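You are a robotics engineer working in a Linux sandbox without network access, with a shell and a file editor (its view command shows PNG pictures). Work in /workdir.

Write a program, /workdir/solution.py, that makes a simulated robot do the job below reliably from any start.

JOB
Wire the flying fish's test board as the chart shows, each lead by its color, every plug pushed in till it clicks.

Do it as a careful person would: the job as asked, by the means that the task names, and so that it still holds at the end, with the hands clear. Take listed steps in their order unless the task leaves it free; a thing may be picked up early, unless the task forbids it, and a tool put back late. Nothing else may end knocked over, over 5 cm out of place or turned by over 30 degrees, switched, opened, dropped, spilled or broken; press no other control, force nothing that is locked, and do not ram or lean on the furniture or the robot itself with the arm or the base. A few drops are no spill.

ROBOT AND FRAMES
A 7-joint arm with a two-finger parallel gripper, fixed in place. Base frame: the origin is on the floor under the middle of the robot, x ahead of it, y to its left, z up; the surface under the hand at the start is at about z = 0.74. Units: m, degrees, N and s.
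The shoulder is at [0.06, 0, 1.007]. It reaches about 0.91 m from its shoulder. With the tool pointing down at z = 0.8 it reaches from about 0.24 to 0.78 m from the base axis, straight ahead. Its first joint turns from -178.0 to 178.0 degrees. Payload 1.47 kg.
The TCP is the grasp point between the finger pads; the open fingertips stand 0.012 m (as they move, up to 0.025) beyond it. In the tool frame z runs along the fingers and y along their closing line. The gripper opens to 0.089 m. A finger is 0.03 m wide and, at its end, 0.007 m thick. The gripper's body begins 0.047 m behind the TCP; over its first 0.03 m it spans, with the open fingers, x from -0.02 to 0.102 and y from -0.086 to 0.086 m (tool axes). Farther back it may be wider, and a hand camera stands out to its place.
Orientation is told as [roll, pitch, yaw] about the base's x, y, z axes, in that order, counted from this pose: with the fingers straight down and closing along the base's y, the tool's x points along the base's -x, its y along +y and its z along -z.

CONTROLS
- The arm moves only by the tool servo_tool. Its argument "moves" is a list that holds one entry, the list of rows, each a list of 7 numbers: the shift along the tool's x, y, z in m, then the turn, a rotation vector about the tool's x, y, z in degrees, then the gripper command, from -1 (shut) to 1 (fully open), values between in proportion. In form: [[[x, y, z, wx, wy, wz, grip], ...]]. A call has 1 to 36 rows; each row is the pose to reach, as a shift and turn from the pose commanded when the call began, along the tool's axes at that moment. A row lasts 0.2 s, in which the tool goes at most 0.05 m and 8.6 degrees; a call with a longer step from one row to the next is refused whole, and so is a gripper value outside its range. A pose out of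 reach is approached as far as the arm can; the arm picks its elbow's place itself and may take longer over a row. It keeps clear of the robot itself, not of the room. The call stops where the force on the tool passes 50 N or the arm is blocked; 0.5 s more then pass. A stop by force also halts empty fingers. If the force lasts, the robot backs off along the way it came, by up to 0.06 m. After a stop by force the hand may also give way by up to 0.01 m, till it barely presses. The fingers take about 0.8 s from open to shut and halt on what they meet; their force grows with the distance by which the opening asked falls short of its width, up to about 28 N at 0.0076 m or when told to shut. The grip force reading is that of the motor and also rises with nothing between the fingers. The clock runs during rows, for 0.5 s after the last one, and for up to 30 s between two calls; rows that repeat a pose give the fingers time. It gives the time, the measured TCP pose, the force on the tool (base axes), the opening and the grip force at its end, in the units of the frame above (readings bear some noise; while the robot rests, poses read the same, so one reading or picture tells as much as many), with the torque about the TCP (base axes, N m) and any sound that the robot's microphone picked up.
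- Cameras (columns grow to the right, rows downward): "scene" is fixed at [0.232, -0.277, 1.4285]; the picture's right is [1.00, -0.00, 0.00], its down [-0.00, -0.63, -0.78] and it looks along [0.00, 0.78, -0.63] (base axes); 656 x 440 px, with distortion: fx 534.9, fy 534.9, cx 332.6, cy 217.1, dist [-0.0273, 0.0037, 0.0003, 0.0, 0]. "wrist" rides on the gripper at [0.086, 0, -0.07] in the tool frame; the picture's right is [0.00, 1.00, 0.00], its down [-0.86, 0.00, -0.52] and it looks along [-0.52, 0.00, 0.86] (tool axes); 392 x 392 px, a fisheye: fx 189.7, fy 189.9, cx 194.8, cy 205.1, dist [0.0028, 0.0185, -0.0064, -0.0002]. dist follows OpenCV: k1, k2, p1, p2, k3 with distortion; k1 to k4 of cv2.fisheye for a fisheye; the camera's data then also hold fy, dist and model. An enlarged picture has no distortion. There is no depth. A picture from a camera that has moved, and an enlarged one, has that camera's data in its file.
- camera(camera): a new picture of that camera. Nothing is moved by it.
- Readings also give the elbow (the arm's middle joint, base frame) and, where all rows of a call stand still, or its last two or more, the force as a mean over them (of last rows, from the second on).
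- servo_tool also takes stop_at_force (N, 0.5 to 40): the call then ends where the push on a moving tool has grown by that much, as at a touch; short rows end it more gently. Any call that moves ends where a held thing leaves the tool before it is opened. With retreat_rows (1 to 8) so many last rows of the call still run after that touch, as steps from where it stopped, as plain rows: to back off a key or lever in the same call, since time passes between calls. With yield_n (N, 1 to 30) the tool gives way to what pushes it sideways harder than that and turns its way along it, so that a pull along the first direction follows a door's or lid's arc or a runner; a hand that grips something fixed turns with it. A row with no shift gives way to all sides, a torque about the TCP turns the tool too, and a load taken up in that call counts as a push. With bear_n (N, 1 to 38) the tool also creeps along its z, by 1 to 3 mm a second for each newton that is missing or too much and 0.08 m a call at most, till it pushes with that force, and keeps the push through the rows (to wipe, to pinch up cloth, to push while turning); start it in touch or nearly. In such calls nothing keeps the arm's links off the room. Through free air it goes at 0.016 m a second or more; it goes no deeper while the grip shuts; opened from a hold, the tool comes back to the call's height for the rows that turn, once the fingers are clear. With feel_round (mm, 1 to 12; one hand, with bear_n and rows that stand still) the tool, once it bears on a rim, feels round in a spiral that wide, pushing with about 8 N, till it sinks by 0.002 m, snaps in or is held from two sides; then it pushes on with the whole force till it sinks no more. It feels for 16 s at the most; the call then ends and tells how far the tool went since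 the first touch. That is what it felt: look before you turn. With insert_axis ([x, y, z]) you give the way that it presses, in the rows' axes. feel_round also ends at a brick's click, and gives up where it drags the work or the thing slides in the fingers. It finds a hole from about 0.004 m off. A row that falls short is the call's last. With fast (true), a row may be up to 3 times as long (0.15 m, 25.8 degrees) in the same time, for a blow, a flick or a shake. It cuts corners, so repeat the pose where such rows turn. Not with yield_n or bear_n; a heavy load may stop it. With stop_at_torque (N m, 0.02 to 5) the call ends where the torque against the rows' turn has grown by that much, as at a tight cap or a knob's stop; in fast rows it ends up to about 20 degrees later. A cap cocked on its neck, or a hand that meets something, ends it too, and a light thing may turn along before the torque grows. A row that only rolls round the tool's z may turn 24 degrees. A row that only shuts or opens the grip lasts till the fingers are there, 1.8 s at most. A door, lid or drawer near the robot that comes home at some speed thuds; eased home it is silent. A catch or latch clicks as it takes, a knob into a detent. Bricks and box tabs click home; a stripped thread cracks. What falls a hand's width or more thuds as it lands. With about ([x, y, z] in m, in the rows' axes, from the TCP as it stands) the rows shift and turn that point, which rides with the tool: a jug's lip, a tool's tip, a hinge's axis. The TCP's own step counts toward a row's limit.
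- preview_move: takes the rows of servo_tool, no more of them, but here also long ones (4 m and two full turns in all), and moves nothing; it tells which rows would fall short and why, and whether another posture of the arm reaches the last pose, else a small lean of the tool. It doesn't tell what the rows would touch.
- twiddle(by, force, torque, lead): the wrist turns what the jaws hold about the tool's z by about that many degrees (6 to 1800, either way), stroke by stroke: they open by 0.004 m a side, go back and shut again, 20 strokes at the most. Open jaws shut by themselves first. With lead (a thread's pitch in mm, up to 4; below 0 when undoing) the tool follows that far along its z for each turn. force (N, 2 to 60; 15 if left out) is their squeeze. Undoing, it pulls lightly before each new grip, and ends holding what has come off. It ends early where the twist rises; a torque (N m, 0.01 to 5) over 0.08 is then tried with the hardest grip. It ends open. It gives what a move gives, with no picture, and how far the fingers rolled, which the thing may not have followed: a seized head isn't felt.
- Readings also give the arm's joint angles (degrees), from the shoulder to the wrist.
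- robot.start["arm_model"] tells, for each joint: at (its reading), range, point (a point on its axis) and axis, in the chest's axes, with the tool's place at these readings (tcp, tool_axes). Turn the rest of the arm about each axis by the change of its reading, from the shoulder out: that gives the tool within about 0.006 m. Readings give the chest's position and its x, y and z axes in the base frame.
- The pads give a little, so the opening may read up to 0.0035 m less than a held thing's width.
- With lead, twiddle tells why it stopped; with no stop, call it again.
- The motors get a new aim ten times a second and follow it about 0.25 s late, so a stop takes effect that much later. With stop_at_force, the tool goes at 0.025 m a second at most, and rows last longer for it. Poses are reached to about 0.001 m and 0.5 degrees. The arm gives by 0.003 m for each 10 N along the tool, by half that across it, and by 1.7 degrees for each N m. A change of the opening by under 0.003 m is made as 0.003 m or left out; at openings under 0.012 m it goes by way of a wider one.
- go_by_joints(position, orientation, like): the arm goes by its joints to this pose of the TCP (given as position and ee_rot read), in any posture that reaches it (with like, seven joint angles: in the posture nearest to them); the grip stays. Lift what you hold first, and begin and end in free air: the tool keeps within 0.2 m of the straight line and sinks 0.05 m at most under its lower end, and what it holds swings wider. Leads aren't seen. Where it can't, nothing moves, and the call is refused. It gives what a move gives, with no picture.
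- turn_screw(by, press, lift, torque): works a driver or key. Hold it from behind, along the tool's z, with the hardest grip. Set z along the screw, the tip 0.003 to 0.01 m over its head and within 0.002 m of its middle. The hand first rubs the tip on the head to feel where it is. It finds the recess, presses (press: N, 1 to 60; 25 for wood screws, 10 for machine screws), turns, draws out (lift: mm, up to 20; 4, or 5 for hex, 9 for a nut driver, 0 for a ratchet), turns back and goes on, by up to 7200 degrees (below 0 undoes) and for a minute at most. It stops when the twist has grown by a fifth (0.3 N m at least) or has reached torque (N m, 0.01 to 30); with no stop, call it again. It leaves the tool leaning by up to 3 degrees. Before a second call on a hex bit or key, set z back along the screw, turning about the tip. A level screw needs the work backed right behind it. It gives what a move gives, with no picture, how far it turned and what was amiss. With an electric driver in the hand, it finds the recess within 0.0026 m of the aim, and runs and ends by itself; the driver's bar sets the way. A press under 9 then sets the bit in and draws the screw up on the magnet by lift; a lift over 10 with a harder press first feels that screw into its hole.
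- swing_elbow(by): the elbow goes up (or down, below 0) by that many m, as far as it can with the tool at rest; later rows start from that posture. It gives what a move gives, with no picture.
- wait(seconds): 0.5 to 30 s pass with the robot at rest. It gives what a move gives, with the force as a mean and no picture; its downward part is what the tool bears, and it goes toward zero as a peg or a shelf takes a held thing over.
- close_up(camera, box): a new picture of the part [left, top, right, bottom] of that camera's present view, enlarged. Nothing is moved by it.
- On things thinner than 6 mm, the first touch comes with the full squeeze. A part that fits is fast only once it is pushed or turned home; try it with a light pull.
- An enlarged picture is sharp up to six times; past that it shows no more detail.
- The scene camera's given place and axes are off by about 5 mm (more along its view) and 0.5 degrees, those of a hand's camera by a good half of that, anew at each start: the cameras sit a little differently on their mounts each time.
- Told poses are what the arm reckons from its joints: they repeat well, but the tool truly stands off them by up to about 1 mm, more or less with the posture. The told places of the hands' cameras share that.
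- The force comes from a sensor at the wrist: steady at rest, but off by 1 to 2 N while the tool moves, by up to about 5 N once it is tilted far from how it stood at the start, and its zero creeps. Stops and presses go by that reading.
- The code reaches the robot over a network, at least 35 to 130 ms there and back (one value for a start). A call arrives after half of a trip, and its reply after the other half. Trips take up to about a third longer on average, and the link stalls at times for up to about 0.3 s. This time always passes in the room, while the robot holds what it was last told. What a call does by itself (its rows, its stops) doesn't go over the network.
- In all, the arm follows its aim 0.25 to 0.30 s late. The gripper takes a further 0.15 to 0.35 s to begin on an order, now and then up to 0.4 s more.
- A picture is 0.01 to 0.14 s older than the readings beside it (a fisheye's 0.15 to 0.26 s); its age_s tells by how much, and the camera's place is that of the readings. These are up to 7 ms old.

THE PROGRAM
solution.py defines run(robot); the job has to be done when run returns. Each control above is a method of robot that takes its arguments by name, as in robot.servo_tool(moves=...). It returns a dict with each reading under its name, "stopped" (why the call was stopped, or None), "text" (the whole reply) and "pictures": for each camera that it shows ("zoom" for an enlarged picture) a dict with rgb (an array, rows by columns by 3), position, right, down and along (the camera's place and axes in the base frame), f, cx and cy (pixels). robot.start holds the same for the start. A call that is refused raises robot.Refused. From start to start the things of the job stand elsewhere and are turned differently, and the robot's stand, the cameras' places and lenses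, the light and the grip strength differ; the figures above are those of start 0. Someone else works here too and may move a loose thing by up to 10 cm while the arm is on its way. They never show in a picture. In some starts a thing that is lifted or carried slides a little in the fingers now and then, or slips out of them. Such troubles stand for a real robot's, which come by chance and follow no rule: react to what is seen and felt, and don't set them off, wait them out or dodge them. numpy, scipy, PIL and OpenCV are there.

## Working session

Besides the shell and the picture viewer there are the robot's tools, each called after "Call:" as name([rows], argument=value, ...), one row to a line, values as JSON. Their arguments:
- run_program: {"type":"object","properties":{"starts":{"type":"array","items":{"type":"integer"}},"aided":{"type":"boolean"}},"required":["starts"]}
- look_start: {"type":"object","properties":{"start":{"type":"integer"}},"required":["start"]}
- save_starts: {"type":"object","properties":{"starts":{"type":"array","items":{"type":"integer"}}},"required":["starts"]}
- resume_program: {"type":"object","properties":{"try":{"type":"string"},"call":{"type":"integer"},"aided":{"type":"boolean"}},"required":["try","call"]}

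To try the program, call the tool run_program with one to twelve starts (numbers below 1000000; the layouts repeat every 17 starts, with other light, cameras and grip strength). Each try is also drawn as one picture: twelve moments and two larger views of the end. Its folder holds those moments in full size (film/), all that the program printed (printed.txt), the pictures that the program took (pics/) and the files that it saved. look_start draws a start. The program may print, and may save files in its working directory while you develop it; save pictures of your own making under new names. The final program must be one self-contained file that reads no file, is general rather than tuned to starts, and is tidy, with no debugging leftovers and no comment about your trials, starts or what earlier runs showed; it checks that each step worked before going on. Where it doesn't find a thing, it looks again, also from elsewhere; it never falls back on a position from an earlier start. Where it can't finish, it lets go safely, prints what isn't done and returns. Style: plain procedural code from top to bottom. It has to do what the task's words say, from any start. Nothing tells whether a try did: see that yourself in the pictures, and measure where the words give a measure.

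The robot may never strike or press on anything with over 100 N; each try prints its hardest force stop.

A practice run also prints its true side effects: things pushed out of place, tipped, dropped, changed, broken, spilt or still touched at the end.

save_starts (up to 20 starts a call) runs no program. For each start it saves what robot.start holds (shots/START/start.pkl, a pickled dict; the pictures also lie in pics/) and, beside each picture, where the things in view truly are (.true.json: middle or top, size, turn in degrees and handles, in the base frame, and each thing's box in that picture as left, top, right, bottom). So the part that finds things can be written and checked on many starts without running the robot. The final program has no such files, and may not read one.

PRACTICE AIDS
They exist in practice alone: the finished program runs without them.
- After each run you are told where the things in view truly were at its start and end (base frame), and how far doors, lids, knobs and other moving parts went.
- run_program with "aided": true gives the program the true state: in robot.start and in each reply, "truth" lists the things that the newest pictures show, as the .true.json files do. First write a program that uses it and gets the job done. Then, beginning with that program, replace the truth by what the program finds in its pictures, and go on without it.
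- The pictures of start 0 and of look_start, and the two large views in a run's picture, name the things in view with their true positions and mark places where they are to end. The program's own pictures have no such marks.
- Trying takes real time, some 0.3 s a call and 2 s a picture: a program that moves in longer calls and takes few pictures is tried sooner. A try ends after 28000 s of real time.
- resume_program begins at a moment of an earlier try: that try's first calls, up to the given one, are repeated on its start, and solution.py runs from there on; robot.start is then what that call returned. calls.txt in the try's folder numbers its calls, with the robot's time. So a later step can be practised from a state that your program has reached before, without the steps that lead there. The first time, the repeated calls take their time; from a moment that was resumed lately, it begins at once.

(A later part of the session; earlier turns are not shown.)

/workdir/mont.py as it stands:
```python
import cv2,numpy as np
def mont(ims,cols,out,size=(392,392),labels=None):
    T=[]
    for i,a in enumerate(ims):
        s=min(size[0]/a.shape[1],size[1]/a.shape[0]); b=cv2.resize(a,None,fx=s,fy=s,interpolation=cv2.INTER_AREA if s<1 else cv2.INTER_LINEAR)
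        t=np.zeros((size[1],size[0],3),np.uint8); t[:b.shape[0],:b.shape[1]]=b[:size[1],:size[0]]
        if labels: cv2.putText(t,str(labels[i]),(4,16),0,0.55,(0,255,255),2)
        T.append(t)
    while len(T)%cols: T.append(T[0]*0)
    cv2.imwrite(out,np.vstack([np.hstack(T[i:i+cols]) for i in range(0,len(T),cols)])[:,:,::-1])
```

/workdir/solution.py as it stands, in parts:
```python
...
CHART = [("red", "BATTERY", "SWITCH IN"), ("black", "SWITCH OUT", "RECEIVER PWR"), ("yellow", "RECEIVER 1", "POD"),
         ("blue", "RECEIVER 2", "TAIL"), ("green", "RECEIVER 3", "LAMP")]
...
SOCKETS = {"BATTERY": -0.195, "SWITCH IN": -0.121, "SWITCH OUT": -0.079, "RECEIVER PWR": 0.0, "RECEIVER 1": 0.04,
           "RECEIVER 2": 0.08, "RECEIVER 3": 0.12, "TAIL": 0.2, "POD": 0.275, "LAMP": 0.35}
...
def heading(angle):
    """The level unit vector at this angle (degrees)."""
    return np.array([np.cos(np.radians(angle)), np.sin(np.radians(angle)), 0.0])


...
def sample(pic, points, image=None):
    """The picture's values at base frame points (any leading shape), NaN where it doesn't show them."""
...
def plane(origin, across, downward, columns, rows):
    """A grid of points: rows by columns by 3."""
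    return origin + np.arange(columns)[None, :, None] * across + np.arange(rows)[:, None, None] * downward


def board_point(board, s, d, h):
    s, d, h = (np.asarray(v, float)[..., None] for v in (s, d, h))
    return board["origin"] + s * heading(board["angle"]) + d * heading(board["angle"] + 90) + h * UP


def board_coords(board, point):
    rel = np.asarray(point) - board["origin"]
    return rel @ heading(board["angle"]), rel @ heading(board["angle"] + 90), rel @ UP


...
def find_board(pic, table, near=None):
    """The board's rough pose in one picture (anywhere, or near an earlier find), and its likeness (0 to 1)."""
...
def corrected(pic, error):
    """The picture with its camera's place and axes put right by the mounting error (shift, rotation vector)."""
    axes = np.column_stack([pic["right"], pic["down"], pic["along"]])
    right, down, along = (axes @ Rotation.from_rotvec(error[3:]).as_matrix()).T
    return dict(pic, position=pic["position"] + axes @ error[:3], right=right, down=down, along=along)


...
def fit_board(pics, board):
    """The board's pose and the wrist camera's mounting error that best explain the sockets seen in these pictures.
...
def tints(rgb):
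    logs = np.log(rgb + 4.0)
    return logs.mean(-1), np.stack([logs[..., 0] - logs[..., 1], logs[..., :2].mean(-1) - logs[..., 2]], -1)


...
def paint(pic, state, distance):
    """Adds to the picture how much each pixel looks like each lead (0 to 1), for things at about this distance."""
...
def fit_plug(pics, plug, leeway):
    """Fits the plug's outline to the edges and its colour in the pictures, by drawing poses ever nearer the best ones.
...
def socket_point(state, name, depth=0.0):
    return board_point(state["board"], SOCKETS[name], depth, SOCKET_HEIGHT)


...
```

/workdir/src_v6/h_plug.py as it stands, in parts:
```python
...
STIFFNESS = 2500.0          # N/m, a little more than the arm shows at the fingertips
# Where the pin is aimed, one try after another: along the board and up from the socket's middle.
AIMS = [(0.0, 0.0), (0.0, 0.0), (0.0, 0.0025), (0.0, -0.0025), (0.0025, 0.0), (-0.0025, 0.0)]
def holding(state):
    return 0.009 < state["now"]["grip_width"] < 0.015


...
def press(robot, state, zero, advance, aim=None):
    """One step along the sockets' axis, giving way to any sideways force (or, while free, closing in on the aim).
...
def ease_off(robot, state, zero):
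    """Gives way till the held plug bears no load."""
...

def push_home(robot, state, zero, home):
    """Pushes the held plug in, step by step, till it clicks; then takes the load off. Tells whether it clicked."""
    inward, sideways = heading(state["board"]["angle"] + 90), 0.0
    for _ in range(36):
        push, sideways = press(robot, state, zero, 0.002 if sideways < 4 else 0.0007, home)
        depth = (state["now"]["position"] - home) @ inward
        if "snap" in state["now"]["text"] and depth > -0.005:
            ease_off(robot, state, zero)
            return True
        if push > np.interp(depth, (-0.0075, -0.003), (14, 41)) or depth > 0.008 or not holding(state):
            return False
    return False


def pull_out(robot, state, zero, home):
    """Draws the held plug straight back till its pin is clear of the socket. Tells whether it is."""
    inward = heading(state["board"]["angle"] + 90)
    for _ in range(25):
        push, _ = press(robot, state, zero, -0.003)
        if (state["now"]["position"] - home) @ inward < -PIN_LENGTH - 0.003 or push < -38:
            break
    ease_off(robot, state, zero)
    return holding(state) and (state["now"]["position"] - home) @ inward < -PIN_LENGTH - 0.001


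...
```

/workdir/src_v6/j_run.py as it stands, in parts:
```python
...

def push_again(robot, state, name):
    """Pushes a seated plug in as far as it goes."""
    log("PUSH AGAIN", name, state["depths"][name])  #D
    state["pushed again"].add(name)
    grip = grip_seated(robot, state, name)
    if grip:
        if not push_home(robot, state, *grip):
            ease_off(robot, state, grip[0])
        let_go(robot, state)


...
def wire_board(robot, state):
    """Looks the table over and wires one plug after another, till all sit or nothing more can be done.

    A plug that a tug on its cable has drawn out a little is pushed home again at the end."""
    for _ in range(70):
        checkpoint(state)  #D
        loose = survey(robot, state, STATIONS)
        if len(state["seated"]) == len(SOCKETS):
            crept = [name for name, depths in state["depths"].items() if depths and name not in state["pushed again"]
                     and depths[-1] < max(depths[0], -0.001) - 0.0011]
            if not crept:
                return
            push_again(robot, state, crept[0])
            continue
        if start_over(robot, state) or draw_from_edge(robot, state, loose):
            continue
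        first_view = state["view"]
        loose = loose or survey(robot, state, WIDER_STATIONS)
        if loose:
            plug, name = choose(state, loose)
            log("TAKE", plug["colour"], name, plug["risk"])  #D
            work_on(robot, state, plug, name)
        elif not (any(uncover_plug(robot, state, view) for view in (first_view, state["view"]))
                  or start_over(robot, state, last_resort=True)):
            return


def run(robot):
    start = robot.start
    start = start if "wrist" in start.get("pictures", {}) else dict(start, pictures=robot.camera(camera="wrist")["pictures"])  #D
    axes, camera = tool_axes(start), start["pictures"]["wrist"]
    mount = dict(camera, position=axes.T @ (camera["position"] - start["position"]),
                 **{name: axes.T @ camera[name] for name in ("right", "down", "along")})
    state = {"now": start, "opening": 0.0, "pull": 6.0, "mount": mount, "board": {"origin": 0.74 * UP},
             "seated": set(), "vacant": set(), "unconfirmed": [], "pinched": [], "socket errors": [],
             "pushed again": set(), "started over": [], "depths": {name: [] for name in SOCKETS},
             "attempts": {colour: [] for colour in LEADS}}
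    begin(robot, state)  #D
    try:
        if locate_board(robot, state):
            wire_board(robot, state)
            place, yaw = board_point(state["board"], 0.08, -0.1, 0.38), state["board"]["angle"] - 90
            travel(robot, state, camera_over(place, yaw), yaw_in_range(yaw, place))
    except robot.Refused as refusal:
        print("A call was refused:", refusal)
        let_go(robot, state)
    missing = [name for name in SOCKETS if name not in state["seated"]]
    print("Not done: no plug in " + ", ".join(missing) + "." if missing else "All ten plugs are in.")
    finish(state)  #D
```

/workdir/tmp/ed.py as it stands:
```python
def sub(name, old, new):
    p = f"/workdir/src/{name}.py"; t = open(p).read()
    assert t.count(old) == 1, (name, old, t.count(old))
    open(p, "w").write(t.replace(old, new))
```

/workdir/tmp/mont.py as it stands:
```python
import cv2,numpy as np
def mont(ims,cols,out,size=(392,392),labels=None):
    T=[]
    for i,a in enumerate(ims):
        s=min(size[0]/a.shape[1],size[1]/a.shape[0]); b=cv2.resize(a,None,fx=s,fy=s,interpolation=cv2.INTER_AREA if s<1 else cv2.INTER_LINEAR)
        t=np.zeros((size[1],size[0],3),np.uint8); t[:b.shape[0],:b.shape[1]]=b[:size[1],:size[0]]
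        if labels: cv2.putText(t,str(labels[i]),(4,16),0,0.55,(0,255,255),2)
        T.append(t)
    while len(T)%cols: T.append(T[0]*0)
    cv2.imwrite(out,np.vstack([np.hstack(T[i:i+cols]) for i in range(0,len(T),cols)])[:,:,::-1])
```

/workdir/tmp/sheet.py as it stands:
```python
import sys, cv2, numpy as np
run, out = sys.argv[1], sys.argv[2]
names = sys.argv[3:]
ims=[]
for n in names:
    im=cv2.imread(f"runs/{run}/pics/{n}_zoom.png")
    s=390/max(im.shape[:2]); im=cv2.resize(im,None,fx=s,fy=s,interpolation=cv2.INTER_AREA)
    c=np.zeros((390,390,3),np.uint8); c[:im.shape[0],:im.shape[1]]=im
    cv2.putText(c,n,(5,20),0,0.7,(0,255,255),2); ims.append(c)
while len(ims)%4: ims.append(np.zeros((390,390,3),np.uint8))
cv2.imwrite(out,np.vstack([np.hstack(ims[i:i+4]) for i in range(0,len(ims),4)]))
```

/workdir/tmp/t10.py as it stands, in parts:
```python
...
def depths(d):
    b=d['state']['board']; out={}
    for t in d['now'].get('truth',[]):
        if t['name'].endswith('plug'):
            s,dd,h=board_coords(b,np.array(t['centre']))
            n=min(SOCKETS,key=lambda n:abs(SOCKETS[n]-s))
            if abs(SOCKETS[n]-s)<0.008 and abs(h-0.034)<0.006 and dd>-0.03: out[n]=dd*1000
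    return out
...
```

View /workdir/runs/039_start225/film.png

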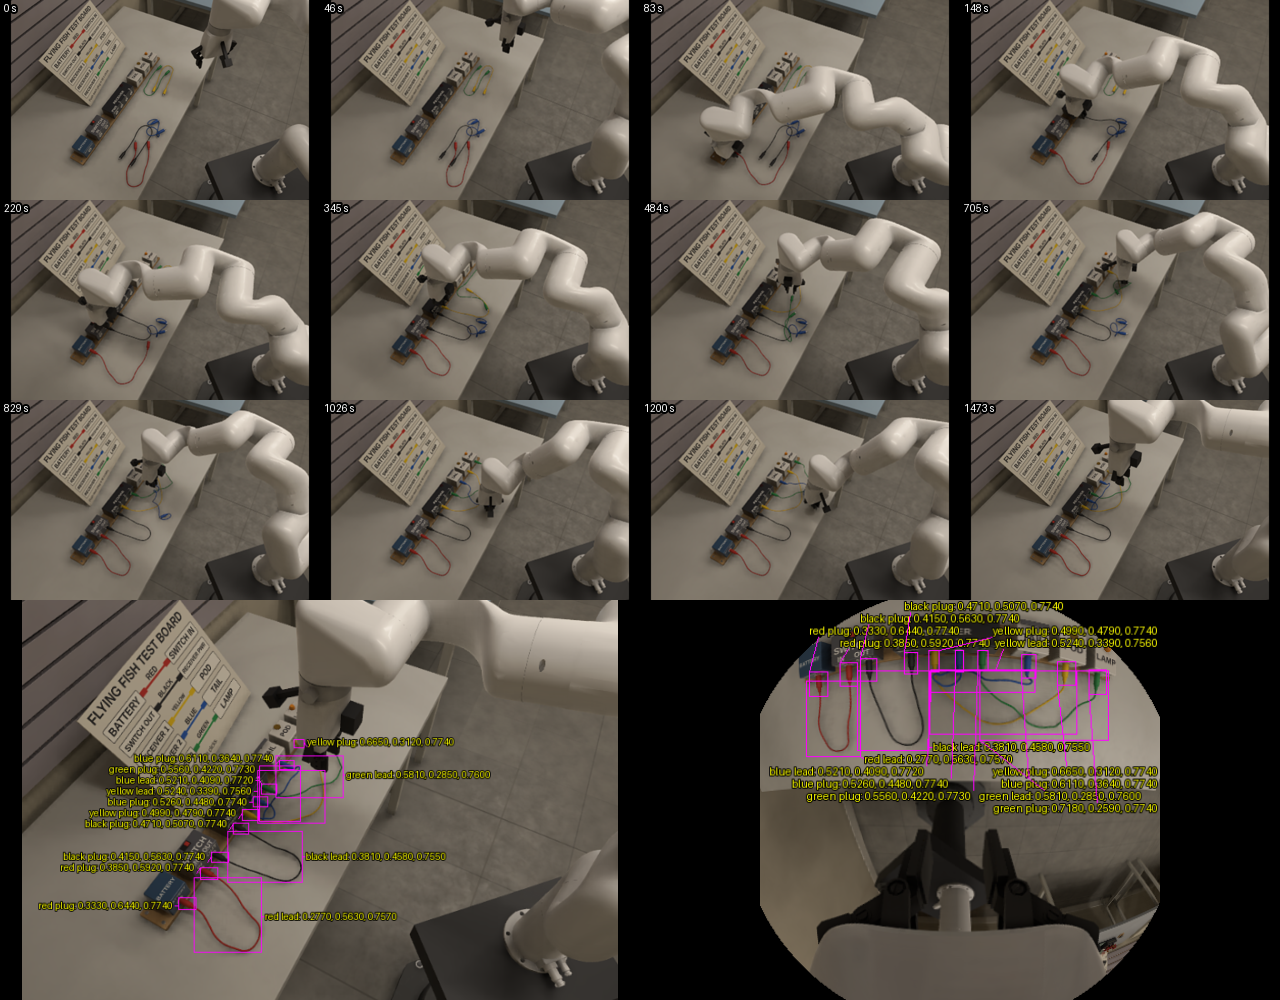

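```bash
cd /workdir; ls runs/039_start225/pics | grep png | sed 's/_zoom.png//' | sort -n | tail -32 | tr '\n' ' '; echo; tail -150 runs/039_start225/calls.txt | awk '{printf "%s:%s:%s ", $1,$2,substr($4,1,1)}'
```

```text
680 682 684 701 703 705 707 709 711 713 715 717 719 731 747 749 751 753 755 765 791 793 795 797 799 816 842 844 846 883 885 887 
678:1238.7:s 679:1247.3:s 680:1248.4:s 681:1249.4:s 682:1251.3:s 683:1252.8:s 684:1255.6:s 685:1262.4:s 686:1264.8:s 687:1268.2:s 688:1268.2:c 689:1270.7:s 690:1270.7:c 691:1273.2:s 692:1273.2:c 693:1279.8:s 694:1279.8:c 695:1281.3:s 696:1281.3:c 697:1285.0:s 698:1286.3:s 699:1288.7:s 700:1290.3:s 701:1291.5:s 702:1294.1:s 703:1302.7:s 704:1309.9:s 705:1311.0:s 706:1311.1:c 707:1313.8:s 708:1315.0:s 709:1315.8:s 710:1316.7:s 711:1317.5:s 712:1318.3:s 713:1319.1:s 714:1319.9:s 715:1320.7:s 716:1321.5:s 717:1322.3:s 718:1323.2:s 719:1324.0:s 720:1324.8:s 721:1325.6:s 722:1326.5:s 723:1327.3:s 724:1328.1:s 725:1328.9:s 726:1330.1:s 727:1333.1:s 728:1339.9:s 729:1341.0:s 730:1343.3:s 731:1343.3:c 732:1345.8:s 733:1345.8:c 734:1348.3:s 735:1348.3:c 736:1353.1:s 737:1353.2:c 738:1354.6:s 739:1354.6:c 740:1357.1:s 741:1358.3:s 742:1360.8:s 743:1362.5:s 744:1363.7:s 745:1364.5:s 746:1365.9:s 747:1366.7:s 748:1367.5:s 749:1368.3:s 750:1369.1:s 751:1370.7:s 752:1372.3:s 753:1375.1:s 754:1376.4:s 755:1377.4:s 756:1377.5:c 757:1380.0:s 758:1381.2:s 759:1382.0:s 760:1382.8:s 761:1383.6:s 762:1384.4:s 763:1385.2:s 764:1386.0:s 765:1386.8:s 766:1387.7:s 767:1388.5:s 768:1389.4:s 769:1390.2:s 770:1391.0:s 771:1391.8:s 772:1393.4:s 773:1394.3:s 774:1395.1:s 775:1395.9:s 776:1397.9:s 777:1400.7:s 778:1407.5:s 779:1408.6:s 780:1410.8:s 781:1410.9:c 782:1413.3:s 783:1413.4:c 784:1415.8:s 785:1415.9:c 786:1420.4:s 787:1422.1:s 788:1423.3:s 789:1425.8:s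 790:1427.5:s 791:1428.7:s 792:1429.5:s 793:1430.3:s 794:1431.1:s 795:1432.0:s 796:1432.8:s 797:1433.6:s 798:1434.4:s 799:1435.2:s 800:1436.0:s 801:1436.8:s 802:1437.6:s 803:1438.4:s 804:1439.2:s 805:1440.0:s 806:1440.9:s 807:1441.7:s 808:1442.5:s 809:1443.3:s 810:1444.2:s 811:1445.0:s 812:1445.8:s 813:1446.6:s 814:1447.4:s 815:1448.2:s 816:1449.0:s 817:1450.5:s 818:1453.2:s 819:1460.0:s 820:1461.5:s 821:1463.7:s 822:1463.8:c 823:1466.2:s 824:1466.3:c 825:1468.7:s 826:1468.8:c 827:1473.1:s 
```

```bash
cd /workdir && python3 tmp/sheet.py 039_start225 tmp/s1.png 765 793 795 797 799 816 844 885 && python3 - <<'EOF'
import cv2, numpy as np
a=cv2.imread('/workdir/tmp/s1.png')
ims=[cv2.imread('/workdir/runs/039_start225/pics/%s_zoom.png'%n) for n in (793,844,885)]
ims=[cv2.resize(i[:170],None,fx=520/i.shape[1]*1.0,fy=520/i.shape[1],interpolation=cv2.INTER_CUBIC) for i in ims]
h=min(i.shape[0] for i in ims); row=np.hstack([i[:h,:520] for i in ims])
cv2.imwrite('/workdir/tmp/s1.png',np.vstack([a,np.clip(row*1.4,0,255).astype(np.uint8)]))
EOF
```

```text
(no output)
```

View /workdir/tmp/s1.png

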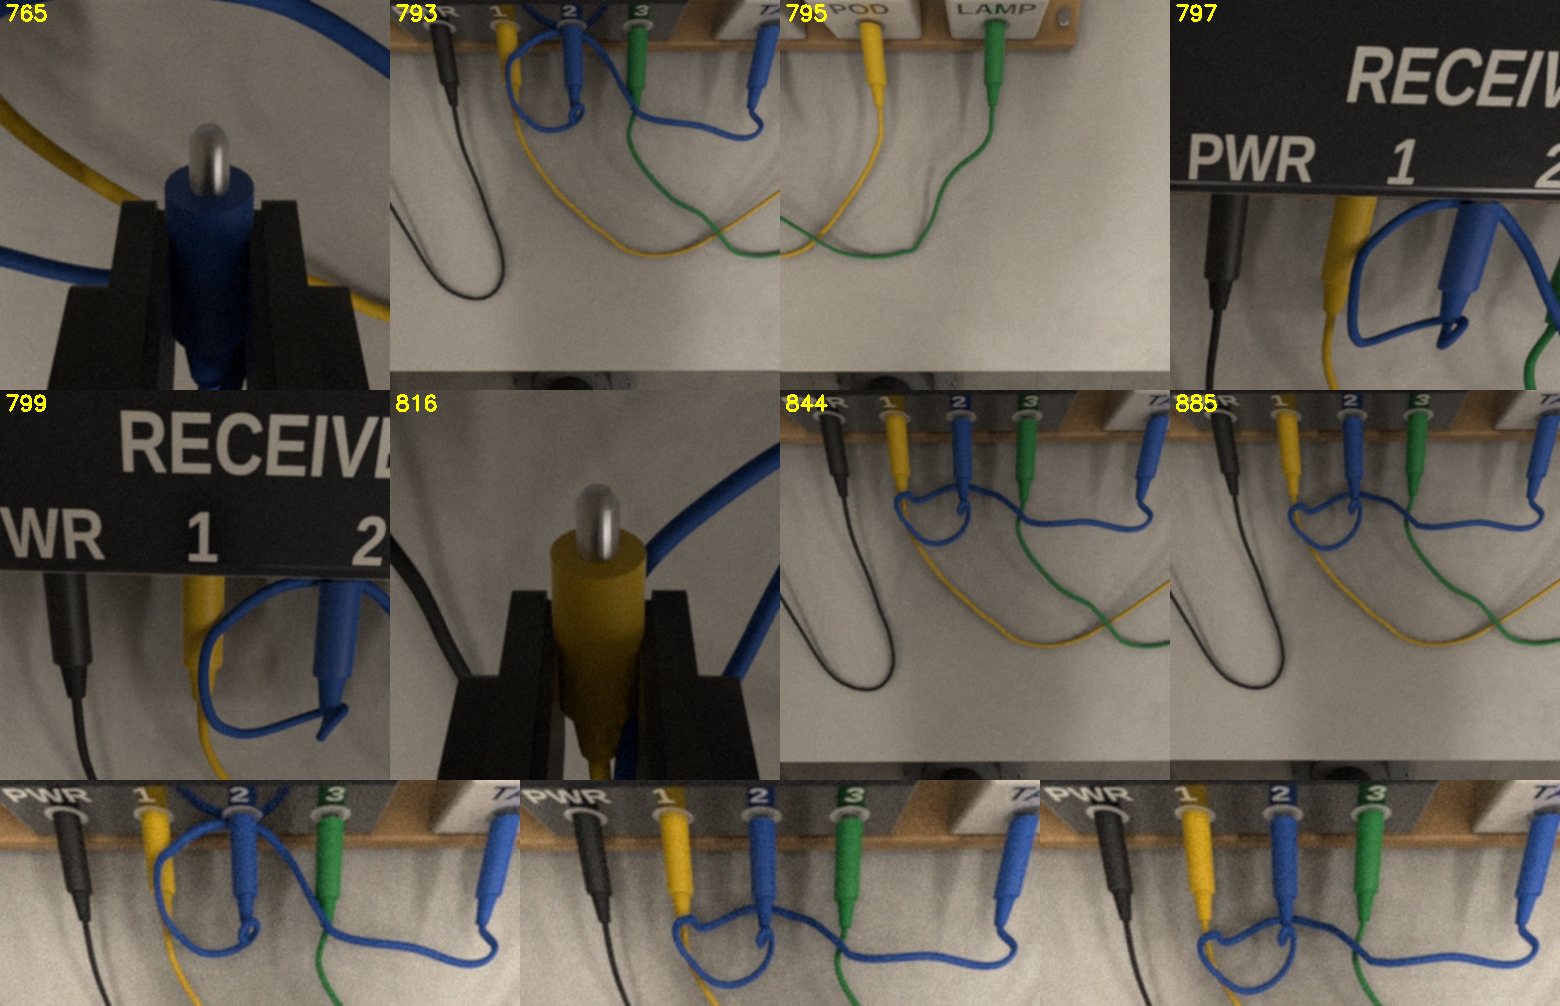

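```bash
cd /workdir && cat tmp/load.py; cat > tmp/off.py <<'EOF'
# offline state from the pictures of a final-build try
import json, glob, re, sys, os
exec(open('/workdir/solution.py').read().split("import pickle, os")[0]) if False else None
exec(''.join(l for f in sorted(glob.glob('/workdir/src/[a-y]_*.py')) for l in open(f) if not l.rstrip().endswith('#D')))
def loadpic(fn):
    j=json.load(open(fn[:-4]+'.json')); p={k:(np.array(v) if isinstance(v,list) else v) for k,v in j.items()}
    p['rgb']=cv2.imread(fn)[...,::-1].copy(); return p
def numbered(run, kind):
    return sorted((int(os.path.basename(f).split('_')[0]), f) for f in glob.glob(f'/workdir/runs/{run}/pics/*_{kind}.png'))
def offline_state(run, table=0.74):
    W=[loadpic(f) for n,f in numbered(run,'wrist')]
    board,l=find_board(loadpic(numbered(run,'scene')[0][1]), table)
    board,l=find_board(W[-10], table, board)
    front = plane(board_point(board, -0.2, -0.22, 0.0), 0.005 * heading(board["angle"]), 0.005 * heading(board["angle"] + 90), 110, 40)
    tint=np.nanmedian(tints(sample(W[-10], front))[1], (0, 1))
    board,error,s=fit_board(W[-9:], board)
    return {"board":board,"error":error,"table tint":tint,"seated":set(),"vacant":set(),"depths":{n:[] for n in SOCKETS}}
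def zoom(run, n, state):
    return paint(corrected(loadpic(f'/workdir/runs/{run}/pics/{n:03d}_zoom.png'), state['error']), state, 0.3)
def socket_fits(state, pics):
    inward=heading(state["board"]["angle"] + 90); out={}
    for colour,*sockets in CHART:
        for name in sockets:
            pic = min(pics, key=lambda pic: np.linalg.norm(pic["position"] - socket_point(state, name)))
            guess = {"colour": colour, "nose": socket_point(state, name, -0.003), "axis": inward, "socket": name}
            plug = fit_plug([pic], guess, np.array([0.006, 0.006, 0.0, 3.0, 0.0]))
            out[name]=(board_coords(state["board"], plug["nose"])[1]*1000, plug["edges"] + 0.25 * plug["filled"])
    return out
EOF
cat > tmp/t1.py <<'EOF'
exec(open('/workdir/tmp/off.py').read())
run='039_start225'; st=offline_state(run); print(st['board'], st['error'])
Z=[(n,loadpic(f)) for n,f in numbered(run,'zoom')]
Z=[n for n,p in Z if abs(p['position'][2]-1.04)<0.01]
print(' '*5,' '.join('%11s'%n[-10:] for c,*s in CHART for n in s))
for i in range(len(Z)-3*12,len(Z),3):
    f=socket_fits(st,[zoom(run,n,st) for n in Z[i:i+3]])
    print('%5d'%Z[i],' '.join('%6.1f/%4.2f'%v for v in f.values()))
EOF
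python3 tmp/t1.py
```

```text
import pickle,sys,glob,json,time
sys.path.append('tmp')
from mont import mont
exec(''.join(open(f).read() for f in sorted(glob.glob('src/[a-y]_*.py'))))
np.set_printoptions(suppress=True,linewidth=200)
def log(*a): pass
def dump(*a): pass
COL={'red':(255,0,0),'yellow':(255,255,0),'blue':(0,80,255),'green':(0,200,0),'black':(255,255,255)}
def painted(p): return np.clip(sum(p['maps'][c][...,None]*np.array(v) for c,v in COL.items()),0,255).astype(np.uint8)
def bright(a): return np.clip(a*(190/np.percentile(a,90)),0,255).astype(np.uint8)
def overlay(q,f,size=240,maps=False,half=0.035):
    c=project(q,f['nose']-0.014*f['axis'])[0]; k=size/(2*half*q['f']/((f['nose']-q['position'])@q['along']))
    M=np.array([[k,0,size/2-k*c[0]],[0,k,size/2-k*c[1]]])
    im=cv2.warpAffine(painted(q) if maps else bright(q['rgb']),M,(size,size))
    pts,_=plug_outline(f,q['position'])
    for u,v in ((project(q,f['nose']+pts)-c)*k+size/2).round().astype(int): cv2.circle(im,(int(u),int(v)),1,(0,255,255),-1)
    return im
def terr(d,f):
    T=[t for t in d['now'].get('truth',[]) if t['name']==f['colour']+' plug']
    if not T: return None
    m=f['nose']-0.014*f['axis']; t=min(T,key=lambda t:np.linalg.norm(t['centre']-m))
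    return (plug_frame(f['axis'])@(m-t['centre'])*1000).round(1), round(wrap(np.degrees(np.arctan2(f['axis'][1],f['axis'][0]))-t['yaw']-90),1), round(np.degrees(np.arcsin(f['axis'][2])),1), t['tilt']
{'origin': array([0.48059943, 0.51686476, 0.74      ]), 'angle': np.float64(-45.061454908748736)} [ 1.46553114e-03  1.66284090e-04 -4.30617750e-03 -2.36216393e-03
 -6.54057290e-06  1.09234823e-03]
          BATTERY   SWITCH IN  SWITCH OUT  CEIVER PWR  RECEIVER 1         POD  RECEIVER 2        TAIL  RECEIVER 3        LAMP
  552   -1.0/0.52   -0.5/0.52   -0.2/0.56   -0.4/0.55   -0.3/0.49   -0.7/0.53   -4.4/0.14   -0.7/0.61   -2.2/0.54    0.1/0.52
  576   -0.7/0.52   -0.9/0.52   -0.5/0.55    0.0/0.54   -0.3/0.49   -0.7/0.53   -0.2/0.13   -0.7/0.62   -2.2/0.53   -0.0/0.52
  600   -1.7/0.53   -1.0/0.52   -0.3/0.54   -0.1/0.53    0.1/0.49   -0.6/0.53   -3.9/0.15   -0.2/0.62   -1.8/0.55    0.3/0.52
  621   -0.7/0.53   -1.1/0.52   -0.4/0.52   -0.1/0.53    0.3/0.49   -0.6/0.53   -4.0/0.15   -0.3/0.60   -2.0/0.54    0.7/0.51
  642   -1.6/0.52   -1.2/0.52   -0.5/0.54   -0.7/0.52   -0.5/0.48   -0.9/0.54   -0.6/0.16   -0.8/0.61   -2.5/0.54   -0.0/0.51
  676   -0.9/0.52   -1.1/0.52   -0.3/0.55   -0.6/0.54   -0.4/0.48   -0.8/0.53   -0.4/0.16   -1.1/0.59   -2.4/0.53    0.3/0.51
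  701   -0.7/0.52   -0.9/0.52   -0.0/0.53    0.1/0.54   -0.1/0.50   -0.8/0.54   -0.3/0.14   -1.0/0.57   -2.4/0.54    0.4/0.52
  711   -0.7/0.52   -0.9/0.52   -0.2/0.53   -0.5/0.54   -0.4/0.49   -0.7/0.54   -0.4/0.16   -1.2/0.58   -2.2/0.54    0.3/0.50
  747   -0.8/0.51   -0.9/0.53   -0.2/0.54   -0.2/0.53   -0.2/0.49   -0.8/0.53   -0.4/0.16   -1.0/0.58   -2.0/0.54   -0.3/0.52
  791   -1.4/0.53   -1.1/0.53   -0.3/0.55   -0.4/0.46   -0.5/0.36   -0.8/0.54   -1.3/0.49   -1.7/0.58   -2.6/0.51    0.3/0.51
  842   -0.8/0.53   -0.9/0.53   -0.2/0.55   -0.3/0.52   -0.3/0.48   -0.8/0.53   -1.4/0.45   -1.6/0.59   -2.1/0.52   -0.0/0.52
  883   -1.2/0.52   -1.1/0.53   -0.4/0.55   -0.3/0.52   -0.2/0.48   -0.6/0.53   -2.0/0.46   -1.6/0.60   -0.5/0.53    0.5/0.51
```

```bash
cd /workdir && cat > tmp/t2.py <<'EOF'
import pickle, glob, numpy as np
exec(open('/workdir/tmp/off.py').read())
inw=heading(45); al=heading(-45)
for run in sorted(glob.glob('runs/034_start*')+glob.glob('runs/024_start*')+glob.glob('runs/03[678]_start*')):
    F=sorted(glob.glob(run+'/d*_survey.pkl')); d=pickle.load(open(F[-1],'rb')); st=d['state']
    T={}
    for fn in F[-1:]:
        for t in d['now'].get('truth',[]):
            if t['name'].endswith('plug'):
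                c=np.array(t['centre']); s=board_coords(st['board'],c)[0]
                n=min(SOCKETS,key=lambda n:abs(SOCKETS[n]-s)); T[n]=c@inw*1000
    if len(d['pics'])!=3: continue
    pics=[paint(p,st,0.3) for p in d['pics']]; f=socket_fits(st,pics)
    ref=np.median(list(T.values()))
    print(run[5:].ljust(13),' '.join('%4.1f/%4.1f'%(T.get(n,np.nan)-ref,f[n][0]) for n in SOCKETS))
print([t for t in d['now']['truth'] if t['name'].endswith('plug')][0])
EOF
python3 tmp/t2.py
```

```text
024_start31   -1.4/-1.3  0.0/-0.6  0.0/-0.7  0.7/-0.5  0.0/-0.1  0.0/-0.0 -0.0/-0.3  0.0/ 0.2  0.0/-0.4 -0.0/ 0.8
024_start38   -0.4/-0.5  0.4/-0.1 -0.4/-1.0  0.4/-0.3 -0.4/-0.7  0.4/-0.1  0.4/-0.2  0.4/ 0.7 -1.1/-1.6 -0.4/ 0.1
024_start40   -0.0/-0.8 -0.7/-1.9  0.0/-0.7 -0.0/-0.8  0.0/ 0.1 -0.7/-1.0  0.7/-0.3  0.0/-0.3  0.0/-0.2  0.0/ 0.5
024_start43    0.7/-0.3 -0.0/-0.1  0.0/-0.6 -0.7/-2.2 -0.0/-0.8  0.7/-0.8 -0.0/-1.1  0.0/-0.1  0.0/-1.3 -0.0/-0.4
024_start45   -0.7/-1.5  0.0/-0.5  0.0/-0.3 -0.7/-1.3  0.0/-0.4 -1.4/-1.2 -0.0/-0.8  0.0/-0.3  0.0/-1.2 -0.7/-0.9
024_start48   -1.1/-2.3  0.4/-1.1 -0.4/-1.9 -0.4/-1.8  0.4/-1.1 -0.4/-1.7  1.1/-1.4  0.4/-1.3  0.4/-1.9 -1.1/-2.1
024_start53   -0.0/-0.4  0.0/-1.1  0.0/-0.2  0.7/-0.2 -1.4/-1.3  0.0/-0.7 -0.0/-0.1 -0.7/-0.9  0.0/-0.5 -0.0/ 0.6
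024_start55    0.0/-0.9 -0.0/-0.7  0.0/-0.2  0.7/-0.8 -0.0/-1.6  0.7/-0.6 -0.7/-1.6  0.0/-0.3  0.0/-1.4  0.7/ 1.0
024_start56   -0.7/-1.3 -0.7/-0.8  0.0/-0.6  0.0/-0.6  0.0/-0.8 -0.7/-1.0  0.0/-0.6  0.0/-0.3 -0.7/-1.2  0.0/-0.1
034_start123   0.0/-0.6  0.7/-0.4  0.0/-1.4  0.7/-0.5 -0.7/-1.7  0.7/-0.2  0.0/-1.1  0.7/-0.6  0.0/-0.9  0.0/-0.2
034_start140   0.7/ 0.1 -0.0/-0.1  0.0/-0.7  0.7/-0.4 -0.0/-0.9  0.7/-0.1  0.7/-0.0  0.0/ 0.2  0.0/-0.9  0.0/-0.0
034_start157   0.0/-0.4 -0.0/-0.0 -0.7/-0.8  0.7/ 0.1 -0.7/-1.0  0.0/-0.2  0.7/ 0.1  0.0/ 0.3  0.7/ 0.3  0.0/-0.4
034_start174   0.0/-0.5 -0.0/-0.7  0.0/-1.6  0.7/-0.8 -0.0/-1.2  0.0/-1.1  0.0/-1.2  0.0/ 0.3  0.0/-0.8 -0.7/-0.7
034_start191  -1.4/-1.2  0.0/-0.2  0.0/-0.5  0.0/-0.3  0.0/-0.4  0.0/-0.2  0.0/-0.1  0.0/ 0.2  0.7/ 0.2 -0.7/-0.0
034_start208   0.7/-0.2 -0.0/-0.6  0.0/-0.9  0.7/-0.9 -0.0/-1.5  0.7/-1.4  0.0/-1.5 -0.7/-1.5  0.0/-1.5  0.0/-0.8
036_start123  -0.7/-0.7  0.0/-0.3  0.0/-0.3  0.0/-0.1 -0.7/ 0.5  0.0/ 0.0 -0.7/-0.4  0.0/ 0.5 -1.4/-1.1  0.0/ 0.1
037_start123  -0.4/-0.6  0.4/-0.0  0.4/ 0.0  0.4/-0.3 -0.4/ 0.3  0.4/ 0.2 -1.8/-1.6 -0.4/-0.3  0.4/-0.7 -0.4/-0.2
038_start123   0.0/-0.4  0.7/ 0.1  0.7/ 0.0  0.7/-0.3  0.7/-0.2  0.0/-0.8  0.0/-0.6  0.0/-0.4 -0.7/-1.3  0.0/-0.3
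{'name': 'red plug', 'centre': [0.386, 0.592, 0.774], 'size': [0.012, 0.012, 0.046], 'yaw': -45.0, 'tilt': 90, 'foot_top_z': [0.768, 0.78]}
```

```bash
cd /workdir && for r in 034_start123 034_start157 034_start191 037_start123; do echo == $r; awk '/PUSH AGAIN/{on=1} on' runs/$r/log.txt | python3 -c "
import sys,re
for l in sys.stdin:
    if 'PUSH' in l: print(l.split('{')[0][12:170].strip()); continue
    m=re.search(r'step (\S+) \[(\S+) (\S+) (\S+)\] \[(\S+) (\S+) (\S+)\] (\S+)',l)
    if m: print('%s:%s%s'%(m[3],m[6],'' if m[8]=='None' else '*'+m[8]),end=' ')
print()
"; done; echo; python3 - <<'EOF'
import re
for r in ('034_start140','034_start174'):
    seq=[]
    for l in open('/workdir/runs/%s/log.txt'%r):
        m=re.search(r'step (\S+) \[(\S+) (\S+) (\S+)\] \[(\S+) (\S+) (\S+)\] (\S+)',l)
        if m: seq.append('%s:%s%s'%(m[3],m[6][:5],'' if m[8]=='None' else '*'))
        if 'CLICK' in l:
            k=[i for i,s in enumerate(seq) if '*' in s][0]
            print(l[18:].split('[')[0], ' '.join(seq[max(0,k-4):k+5])); seq=[]
EOF
```

```text
== 034_start123
USH AGAIN TAIL [0.0009 -0.0003 -0.0005 0.0000 -0.0001 -0.0000 -0.0007]
-23.5:-6.1 -23.3:-10.0 -23.2:-10.6 -22.6:-14.4 -22.5:-18.6 -22.3:-19.9 -22.2:-25.2 -22.0:-28.6 -21.8:-30.8 -21.4:-34.0 -20.8:-38.4 -20.6:-38.3 -18.5:-38.5 -16.5:-38.0 -15.8:-39.6 -15.6:-42.1 -15.7:-31.5 -15.9:-26.2 -16.1:-18.5 -16.5:-9.6 -16.7:-3.3 -16.8:-4.2 -16.9:-3.1 -17.0:-2.5 -17.2:1.698 -17.2:-1.627 
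== 034_start157
USH AGAIN RECEIVER 3 [0.0005 0.0002 0.0003 -0.0001 -0.0005 -0.0004 -0.0006 -0.0007 -0.0012 -0.0006 -0.0012 -0.0003 -0.0008 -0.0009 -0.0012 -0.0011]
-23.0:-3.8 -22.9:-8.5 -21.1:-10.5 -20.8:-14.5 -20.8:-18.2 -20.7:-22.5 -20.6:-25.2 -20.3:-29.3 -20.1:-32.7 -19.7:-36.1 -19.1:-38.9 -18.7:-38.5 -17.6:-39.3 -16.0:-39.0 -14.3:-40.4 -14.3:-43.3 -14.3:-33.6 -14.5:-24.5 -14.8:-17.7 -15.2:-9.7 -15.5:-3.6 -15.6:-5.6 -15.7:-2.4 -15.9:-1.768 
== 034_start191
USH AGAIN SWITCH IN [0.0006 -0.0012 -0.0012 -0.0012 -0.0009 -0.0011 -0.0012 -0.0012 -0.0013 -0.0007 -0.0006 -0.0005 -0.0013 -0.0013 -0.0010 -0.0008]
-22.9:-6.4 -22.8:-4.0 -22.7:-9.8 -21.9:-11.7 -21.9:-15.3 -21.9:-18.9 -21.7:-23.4 -21.7:-23.8 -21.6:-26.9 -21.3:-31.1 -21.0:-35.0 -20.6:-36.8 -19.8:-38.3 -18.5:-38.7 -16.7:-39.1 -15.7:-43.8 -15.8:-30.8 -15.9:-22.1 -16.2:-14.2 -16.6:-9.1 -17.0:0.2800 -17.0:-6.2 -17.1:1.058 -17.1:-2.6 -17.1:-3.8 -17.2:1.555 
== 037_start123
USH AGAIN POD [-0.0008 -0.0011 -0.0006 -0.0008 -0.0007 -0.0007 -0.0010 -0.0013 -0.0013 -0.0014 -0.0011 -0.0012 -0.0015 -0.0013 -0.0016 -0.0012 -0.0014 -0.0020
-22.9:-5.2 -22.8:-9.8 -22.4:-15.1 -21.9:-15.1 -20.4:-17.5 -20.4:-21.7 -20.4:-25.2 -20.1:-30.1 -19.8:-33.6 -19.1:-36.0 -19.0:-36.6 -17.7:-38.8 -16.1:-38.5 -15.6:-43.8 -15.6:-30.8 -15.8:-20.6 -16.1:-15.3 -16.8:-7.6 -17.0:-2.3 -17.1:-2.6 -17.3:-2.2 -17.3:-2.5 

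K BATTERY  -27.9:-7.7 -26.8:-12.1 -26.6:-12.9 -23.4:-11.5 -21.5:-12.1* -21.6:0.422 -21.5:-4.9 -21.7:-0.92 -21.7:-1.41
K RECEIVER PWR  -25.1:-10.5 -24.5:-13.4 -23.8:-15.2 -22.1:-14.0 -19.8:-14.0* -19.7:-3.9 -19.9:-3.3 -19.9:-0.14 -19.9:0.425
K SWITCH OUT  -25.3:-3.1 -24.4:-6.8 -23.7:-8.2 -21.5:-7.1 -20.1:-7.3* -20.1:-0.28 -20.1:-4.3 -20.3:2.5 -20.2:-0.21
K SWITCH IN  -27.4:-6.9 -26.6:-8.6 -26.1:-9.8 -24.1:-8.9 -22.5:-9.3* -22.6:-0.14 -22.7:-3.9 -22.7:0.211 -22.7:-0.70
K POD  -24.9:-12.0 -24.5:-13.8 -23.7:-17.3 -23.0:-20.6 -19.9:-15.3* -20.0:-5.7 -20.0:-4.1 -20.1:0.354 -20.2:-4.0
K RECEIVER 1  -25.4:-6.2 -24.4:-9.5 -23.3:-10.7 -22.1:-12.4 -19.8:-12.5* -19.9:-0.84 -19.9:-2.6 -20.0:-2.3 -20.1:2.4
K RECEIVER 3  -26.4:-12.0 -25.5:-15.6 -24.7:-18.4 -22.3:-14.9 -20.9:-16.6* -21.1:-4.5 -21.1:-3.4 -21.2:-2.6 -21.4:0.353
K LAMP  -26.8:-5.4 -26.0:-7.6 -25.5:-9.0 -23.0:-8.6 -21.9:-8.4* -21.9:-1.90 -21.9:-2.3 -22.0:-0.14 -22.1:3.1
K TAIL  -27.1:-6.5 -26.5:-8.2 -25.6:-10.0 -24.4:-10.4 -21.7:-10.3* -21.7:1.910 -21.7:-6.4 -21.9:2.3 -21.9:-2.3
K RECEIVER 2  -25.0:-9.5 -24.2:-13.1 -23.3:-16.5 -23.0:-17.6 -19.1:-12.5* -19.3:-2.7 -19.3:-2.1 -19.4:-5.2 -19.7:2.4
K BATTERY  -26.6:-8.3 -26.0:-9.1 -25.1:-12.4 -23.9:-12.4 -21.6:-12.4* -21.7:-1.77 -21.8:-2.4 -21.8:-1.91 -21.8:-1.83
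K RECEIVER PWR  -27.9:-13.3 -27.5:-14.8 -26.9:-18.7 -24.4:-15.8 -22.9:-18.3* -23.0:-6.0 -23.2:-2.8 -23.2:-2.5 -23.3:0.282
K SWITCH OUT  -28.9:-7.8 -28.6:-8.9 -27.3:-12.2 -26.7:-15.6 -24.1:-11.2* -24.2:-1.84 -24.2:-3.3 -24.3:-0.14 -24.4:-1.13
K SWITCH IN  -26.4:-10.0 -25.7:-12.6 -24.6:-15.7 -22.9:-13.8 -20.9:-13.9* -21.0:-3.4 -21.1:-2.1 -21.1:-1.84 -21.2:-1.55
K RECEIVER 1  -28.3:-13.3 -27.5:-17.2 -27.1:-18.5 -24.3:-15.7 -22.7:-19.9* -22.9:-7.9 -23.0:-0.70 -23.0:-5.1 -23.4:-1.06
K POD  -26.4:-6.4 -25.4:-9.1 -24.3:-11.6 -23.9:-13.9 -20.9:-10.5* -21.1:-1.27 -21.1:-2.4 -21.1:-1.90 -21.1:-0.77
K RECEIVER 3  -27.1:-3.6 -25.9:-5.6 -24.9:-7.6 -23.7:-7.4 -21.5:-7.3* -21.4:-1.41 -21.4:-3.0 -21.5:0.777
K LAMP  -27.8:-6.3 -26.9:-8.9 -26.5:-10.3 -25.3:-14.6 -22.5:-9.6* -22.7:0.780 -22.7:-3.9 -22.7:-1.48 -22.7:-0.84
K TAIL  -28.1:-10.8 -27.6:-13.5 -27.0:-16.4 -26.3:-19.9 -22.8:-14.5* -22.5:-2.2 -22.6:-2.9 -22.5:-0.63 -22.5:-5.7
K RECEIVER 2  -28.6:-2.4 -27.7:-6.0 -26.8:-7.1 -25.2:-7.1 -22.9:-7.1* -23.1:0.141 -23.0:-2.2 -23.1:0.211
```

```bash
cd /workdir && sed -n '/^def push_home/,/^def pull_out/p' src/h_plug.py && python3 - <<'EOF'
exec(open('tmp/ed.py').read())
t=open('src/h_plug.py').read()
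a,b=t.index("def push_home"),t.index("def pull_out")
new='''def push_home(robot, state, zero, home, most=HARDEST_PUSH):
    """Pushes the held plug in, step by step and with at most this force, till it clicks and then meets its stop.

    Tells whether it clicked, and takes the load off if so."""
    inward, sideways, clicked = heading(state["board"]["angle"] + 90), 0.0, False
    for _ in range(36):
        push, sideways = press(robot, state, zero, 0.002 if sideways < 4 else 0.0007, home)
        depth = (state["now"]["position"] - home) @ inward
        if "snap" in state["now"]["text"] and depth > -0.005:
            clicked, most, state["click force"] = True, min(most, push + 5.0), max(state["click force"], push)
        if push > np.interp(depth, (-0.0075, -0.003), (14, most)) or depth > 0.008 or not holding(state):
            break
    if clicked:
        ease_off(robot, state, zero)
    return clicked


'''
open('src/h_plug.py','w').write(t[:a]+new+t[b:])
sub("h_plug", "# Where the pin is aimed", "HARDEST_PUSH = 41.0         # N, about where a plug slides in the fingers\n# Where the pin is aimed")
sub("j_run", '''    state["pushed again"].add(name)
''', '''    state["pushed again"].append(name)
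    state["depths"][name].clear()
''')
sub("j_run", "        if not push_home(robot, state, *grip):", '''        if not push_home(robot, state, *grip, min(state["click force"] + 8.0, HARDEST_PUSH)):''')
sub("j_run", '''def push_again(''', '''def crept_out(state):
    """The sockets whose plugs sit less deep than they did at first, or than plugs here do as a rule."""
    seen = {name: depths for name, depths in state["depths"].items() if depths}
    usual = np.median([depths[0] for depths in seen.values()])
    return [name for name, depths in seen.items()
            if depths[-1] < max(depths[0], usual) - 0.0011 and state["pushed again"].count(name) < 2]


def push_again(''')
sub("j_run", '''            crept = [name for name, depths in state["depths"].items() if depths and name not in state["pushed again"]
                     and depths[-1] < max(depths[0], -0.001) - 0.0011]
''', '''            crept = crept_out(state)
            log("DEPTHS", [(1000 * d[0], 1000 * d[-1]) for d in state["depths"].values() if d])  #D
''')
sub("j_run", '''"pushed again": set(), "started over": [], "depths": {name: [] for name in SOCKETS},''', '''"pushed again": [], "started over": [], "click force": 0.0, "depths": {name: [] for name in SOCKETS},''')
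EOF
./build.sh; grep -n 'depths' src/*.py | cut -c1-150
```

```text
def push_home(robot, state, zero, home):
    """Pushes the held plug in, step by step, till it clicks; then takes the load off. Tells whether it clicked."""
    inward, sideways = heading(state["board"]["angle"] + 90), 0.0
    for _ in range(36):
        push, sideways = press(robot, state, zero, 0.002 if sideways < 4 else 0.0007, home)
        depth = (state["now"]["position"] - home) @ inward
        if "snap" in state["now"]["text"] and depth > -0.005:
            ease_off(robot, state, zero)
            return True
        if push > np.interp(depth, (-0.0075, -0.003), (14, 41)) or depth > 0.008 or not holding(state):
            return False
    return False


def pull_out(robot, state, zero, home):
src/f_look.py:143:                state["depths"][name] += [depth] * judge
src/j_run.py:105:    seen = {name: depths for name, depths in state["depths"].items() if depths}
src/j_run.py:106:    usual = np.median([depths[0] for depths in seen.values()])
src/j_run.py:107:    return [name for name, depths in seen.items()
src/j_run.py:108:            if depths[-1] < max(depths[0], usual) - 0.0011 and state["pushed again"].count(name) < 2]
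src/j_run.py:113:    log("PUSH AGAIN", name, state["depths"][name])  #D
src/j_run.py:115:    state["depths"][name].clear()
src/j_run.py:187:            log("DEPTHS", [(1000 * d[0], 1000 * d[-1]) for d in state["depths"].values() if d])  #D
src/j_run.py:213:             "pushed again": [], "started over": [], "click force": 0.0, "depths": {name: [] for name in SOCKETS},
```

Call:
run_program(starts=[48,53,225], aided=true)

```text
start 48: the program ran to its end; ended at 998 s after 657 calls; force stops 0; side effects: none; picture: runs/040_start48/film.png
truly, at the start (base frame, m): red lead middle [0.123, 0.611, 0.743]; red plug middle [0.144, 0.52, 0.746], turned -171.0 degrees; red plug middle [0.197, 0.528, 0.746], turned -171.0 degrees; black lead middle [0.236, 0.613, 0.743]; black plug middle [0.135, 0.644, 0.746], turned 58.0 degrees; black plug middle [0.163, 0.69, 0.746], turned 58.0 degrees; yellow lead middle [0.493, 0.26, 0.743]; yellow plug middle [0.391, 0.267, 0.746], turned 78.0 degrees; yellow plug middle [0.402, 0.319, 0.746], turned 78.0 degrees; blue lead middle [0.235, 0.522, 0.743]; blue plug middle [0.328, 0.471, 0.746], turned -104.0 degrees; blue plug middle [0.341, 0.524, 0.746], turned -104.0 degrees; green lead middle [0.397, 0.379, 0.743]; green plug middle [0.471, 0.302, 0.746], turned -122.0 degrees; green plug middle [0.499, 0.348, 0.746], turned -122.0 degrees
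truly, at the end (base frame, m): red lead middle [0.185, 0.613, 0.758]; red plug middle [0.244, 0.663, 0.774], turned -45.0 degrees; red plug middle [0.192, 0.715, 0.774], turned -45.0 degrees; black lead middle [0.301, 0.56, 0.756]; black plug middle [0.274, 0.633, 0.774], turned -45.0 degrees; black plug middle [0.33, 0.578, 0.774], turned -45.0 degrees; yellow lead middle [0.382, 0.411, 0.76]; yellow plug middle [0.358, 0.549, 0.774], turned -45.0 degrees; yellow plug middle [0.524, 0.383, 0.774], turned -45.0 degrees; blue lead middle [0.354, 0.416, 0.755]; blue plug middle [0.471, 0.436, 0.774], turned -45.0 degrees; blue plug middle [0.387, 0.521, 0.774], turned -45.0 degrees; green lead middle [0.441, 0.352, 0.757]; green plug middle [0.577, 0.33, 0.774], turned -45.0 degrees; green plug middle [0.415, 0.493, 0.774], turned -44.0 degrees
All ten plugs are in.
failed attempts 0 drags 3

start 53: the program ran to its end; ended at 910 s after 547 calls; force stops 0; side effects: none; picture: runs/040_start53/film.png
truly, at the start (base frame, m): red lead middle [0.023, 0.574, 0.743]; red plug middle [0.102, 0.504, 0.746], turned -117.0 degrees; red plug middle [0.127, 0.552, 0.746], turned -117.0 degrees; black lead middle [0.262, 0.512, 0.744]; black plug middle [0.222, 0.558, 0.746], turned 20.0 degrees; black plug middle [0.273, 0.577, 0.746], turned 20.0 degrees; yellow lead middle [0.458, 0.237, 0.743]; yellow plug middle [0.378, 0.3, 0.746], turned 45.0 degrees; yellow plug middle [0.416, 0.339, 0.746], turned 45.0 degrees; blue lead middle [0.278, 0.476, 0.748]; blue plug middle [0.314, 0.489, 0.746], turned -130.0 degrees; blue plug middle [0.348, 0.53, 0.746], turned -129.0 degrees; green lead middle [0.397, 0.344, 0.743]; green plug middle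 [0.433, 0.241, 0.746], turned -141.0 degrees; green plug middle [0.474, 0.275, 0.746], turned -141.0 degrees
truly, at the end (base frame, m): red lead middle [0.146, 0.619, 0.758]; red plug middle [0.244, 0.663, 0.774], turned -45.0 degrees; red plug middle [0.192, 0.715, 0.774], turned -45.0 degrees; black lead middle [0.26, 0.566, 0.768]; black plug middle [0.274, 0.633, 0.774], turned -45.0 degrees; black plug middle [0.33, 0.578, 0.774], turned -45.0 degrees; yellow lead middle [0.382, 0.409, 0.763]; yellow plug middle [0.358, 0.549, 0.774], turned -45.0 degrees; yellow plug middle [0.524, 0.383, 0.774], turned -45.0 degrees; blue lead middle [0.364, 0.412, 0.761]; blue plug middle [0.471, 0.436, 0.774], turned 135.0 degrees; blue plug middle [0.386, 0.521, 0.774], turned -45.0 degrees; green lead middle [0.436, 0.355, 0.757]; green plug middle [0.577, 0.33, 0.774], turned -45.0 degrees; green plug middle [0.415, 0.493, 0.774], turned -45.0 degrees
All ten plugs are in.
failed attempts 0 drags 4

start 225: the program ran to its end; ended at 2366 s after 1220 calls; force stops 0; side effects: none; picture: runs/040_start225/film.png
truly, at the start (base frame, m): red lead middle [0.221, 0.491, 0.743]; red plug middle [0.306, 0.422, 0.746], turned -103.0 degrees; red plug middle [0.318, 0.474, 0.746], turned -103.0 degrees; black lead middle [0.341, 0.445, 0.743]; black plug middle [0.25, 0.503, 0.746], turned 39.0 degrees; black plug middle [0.292, 0.537, 0.746], turned 39.0 degrees; yellow lead middle [0.643, 0.238, 0.743]; yellow plug middle [0.543, 0.274, 0.746], turned 55.0 degrees; yellow plug middle [0.574, 0.319, 0.746], turned 55.0 degrees; blue lead middle [0.366, 0.38, 0.753]; blue plug middle [0.348, 0.351, 0.746], turned -167.0 degrees; blue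 plug middle [0.4, 0.364, 0.746], turned -167.0 degrees; green lead middle [0.612, 0.312, 0.743]; green plug middle [0.657, 0.222, 0.746], turned -147.0 degrees; green plug middle [0.703, 0.251, 0.746], turned -147.0 degrees
truly, at the end (base frame, m): red lead middle [0.277, 0.564, 0.757]; red plug middle [0.386, 0.592, 0.774], turned -45.0 degrees; red plug middle [0.333, 0.645, 0.774], turned -45.0 degrees; black lead middle [0.382, 0.457, 0.756]; black plug middle [0.415, 0.563, 0.774], turned -45.0 degrees; black plug middle [0.471, 0.507, 0.774], turned -45.0 degrees; yellow lead middle [0.516, 0.367, 0.764]; yellow plug middle [0.499, 0.479, 0.774], turned -46.0 degrees; yellow plug middle [0.665, 0.312, 0.774], turned -47.0 degrees; blue lead middle [0.508, 0.377, 0.786]; blue plug middle [0.527, 0.45, 0.774], turned -45.0 degrees; blue plug middle [0.613, 0.366, 0.774], turned 134.0 degrees; green lead middle [0.585, 0.276, 0.755]; green plug middle [0.719, 0.26, 0.774], turned -46.0 degrees; green plug middle [0.556, 0.421, 0.774], turned -44.0 degrees
All ten plugs are in.
failed attempts 6 drags 22
```

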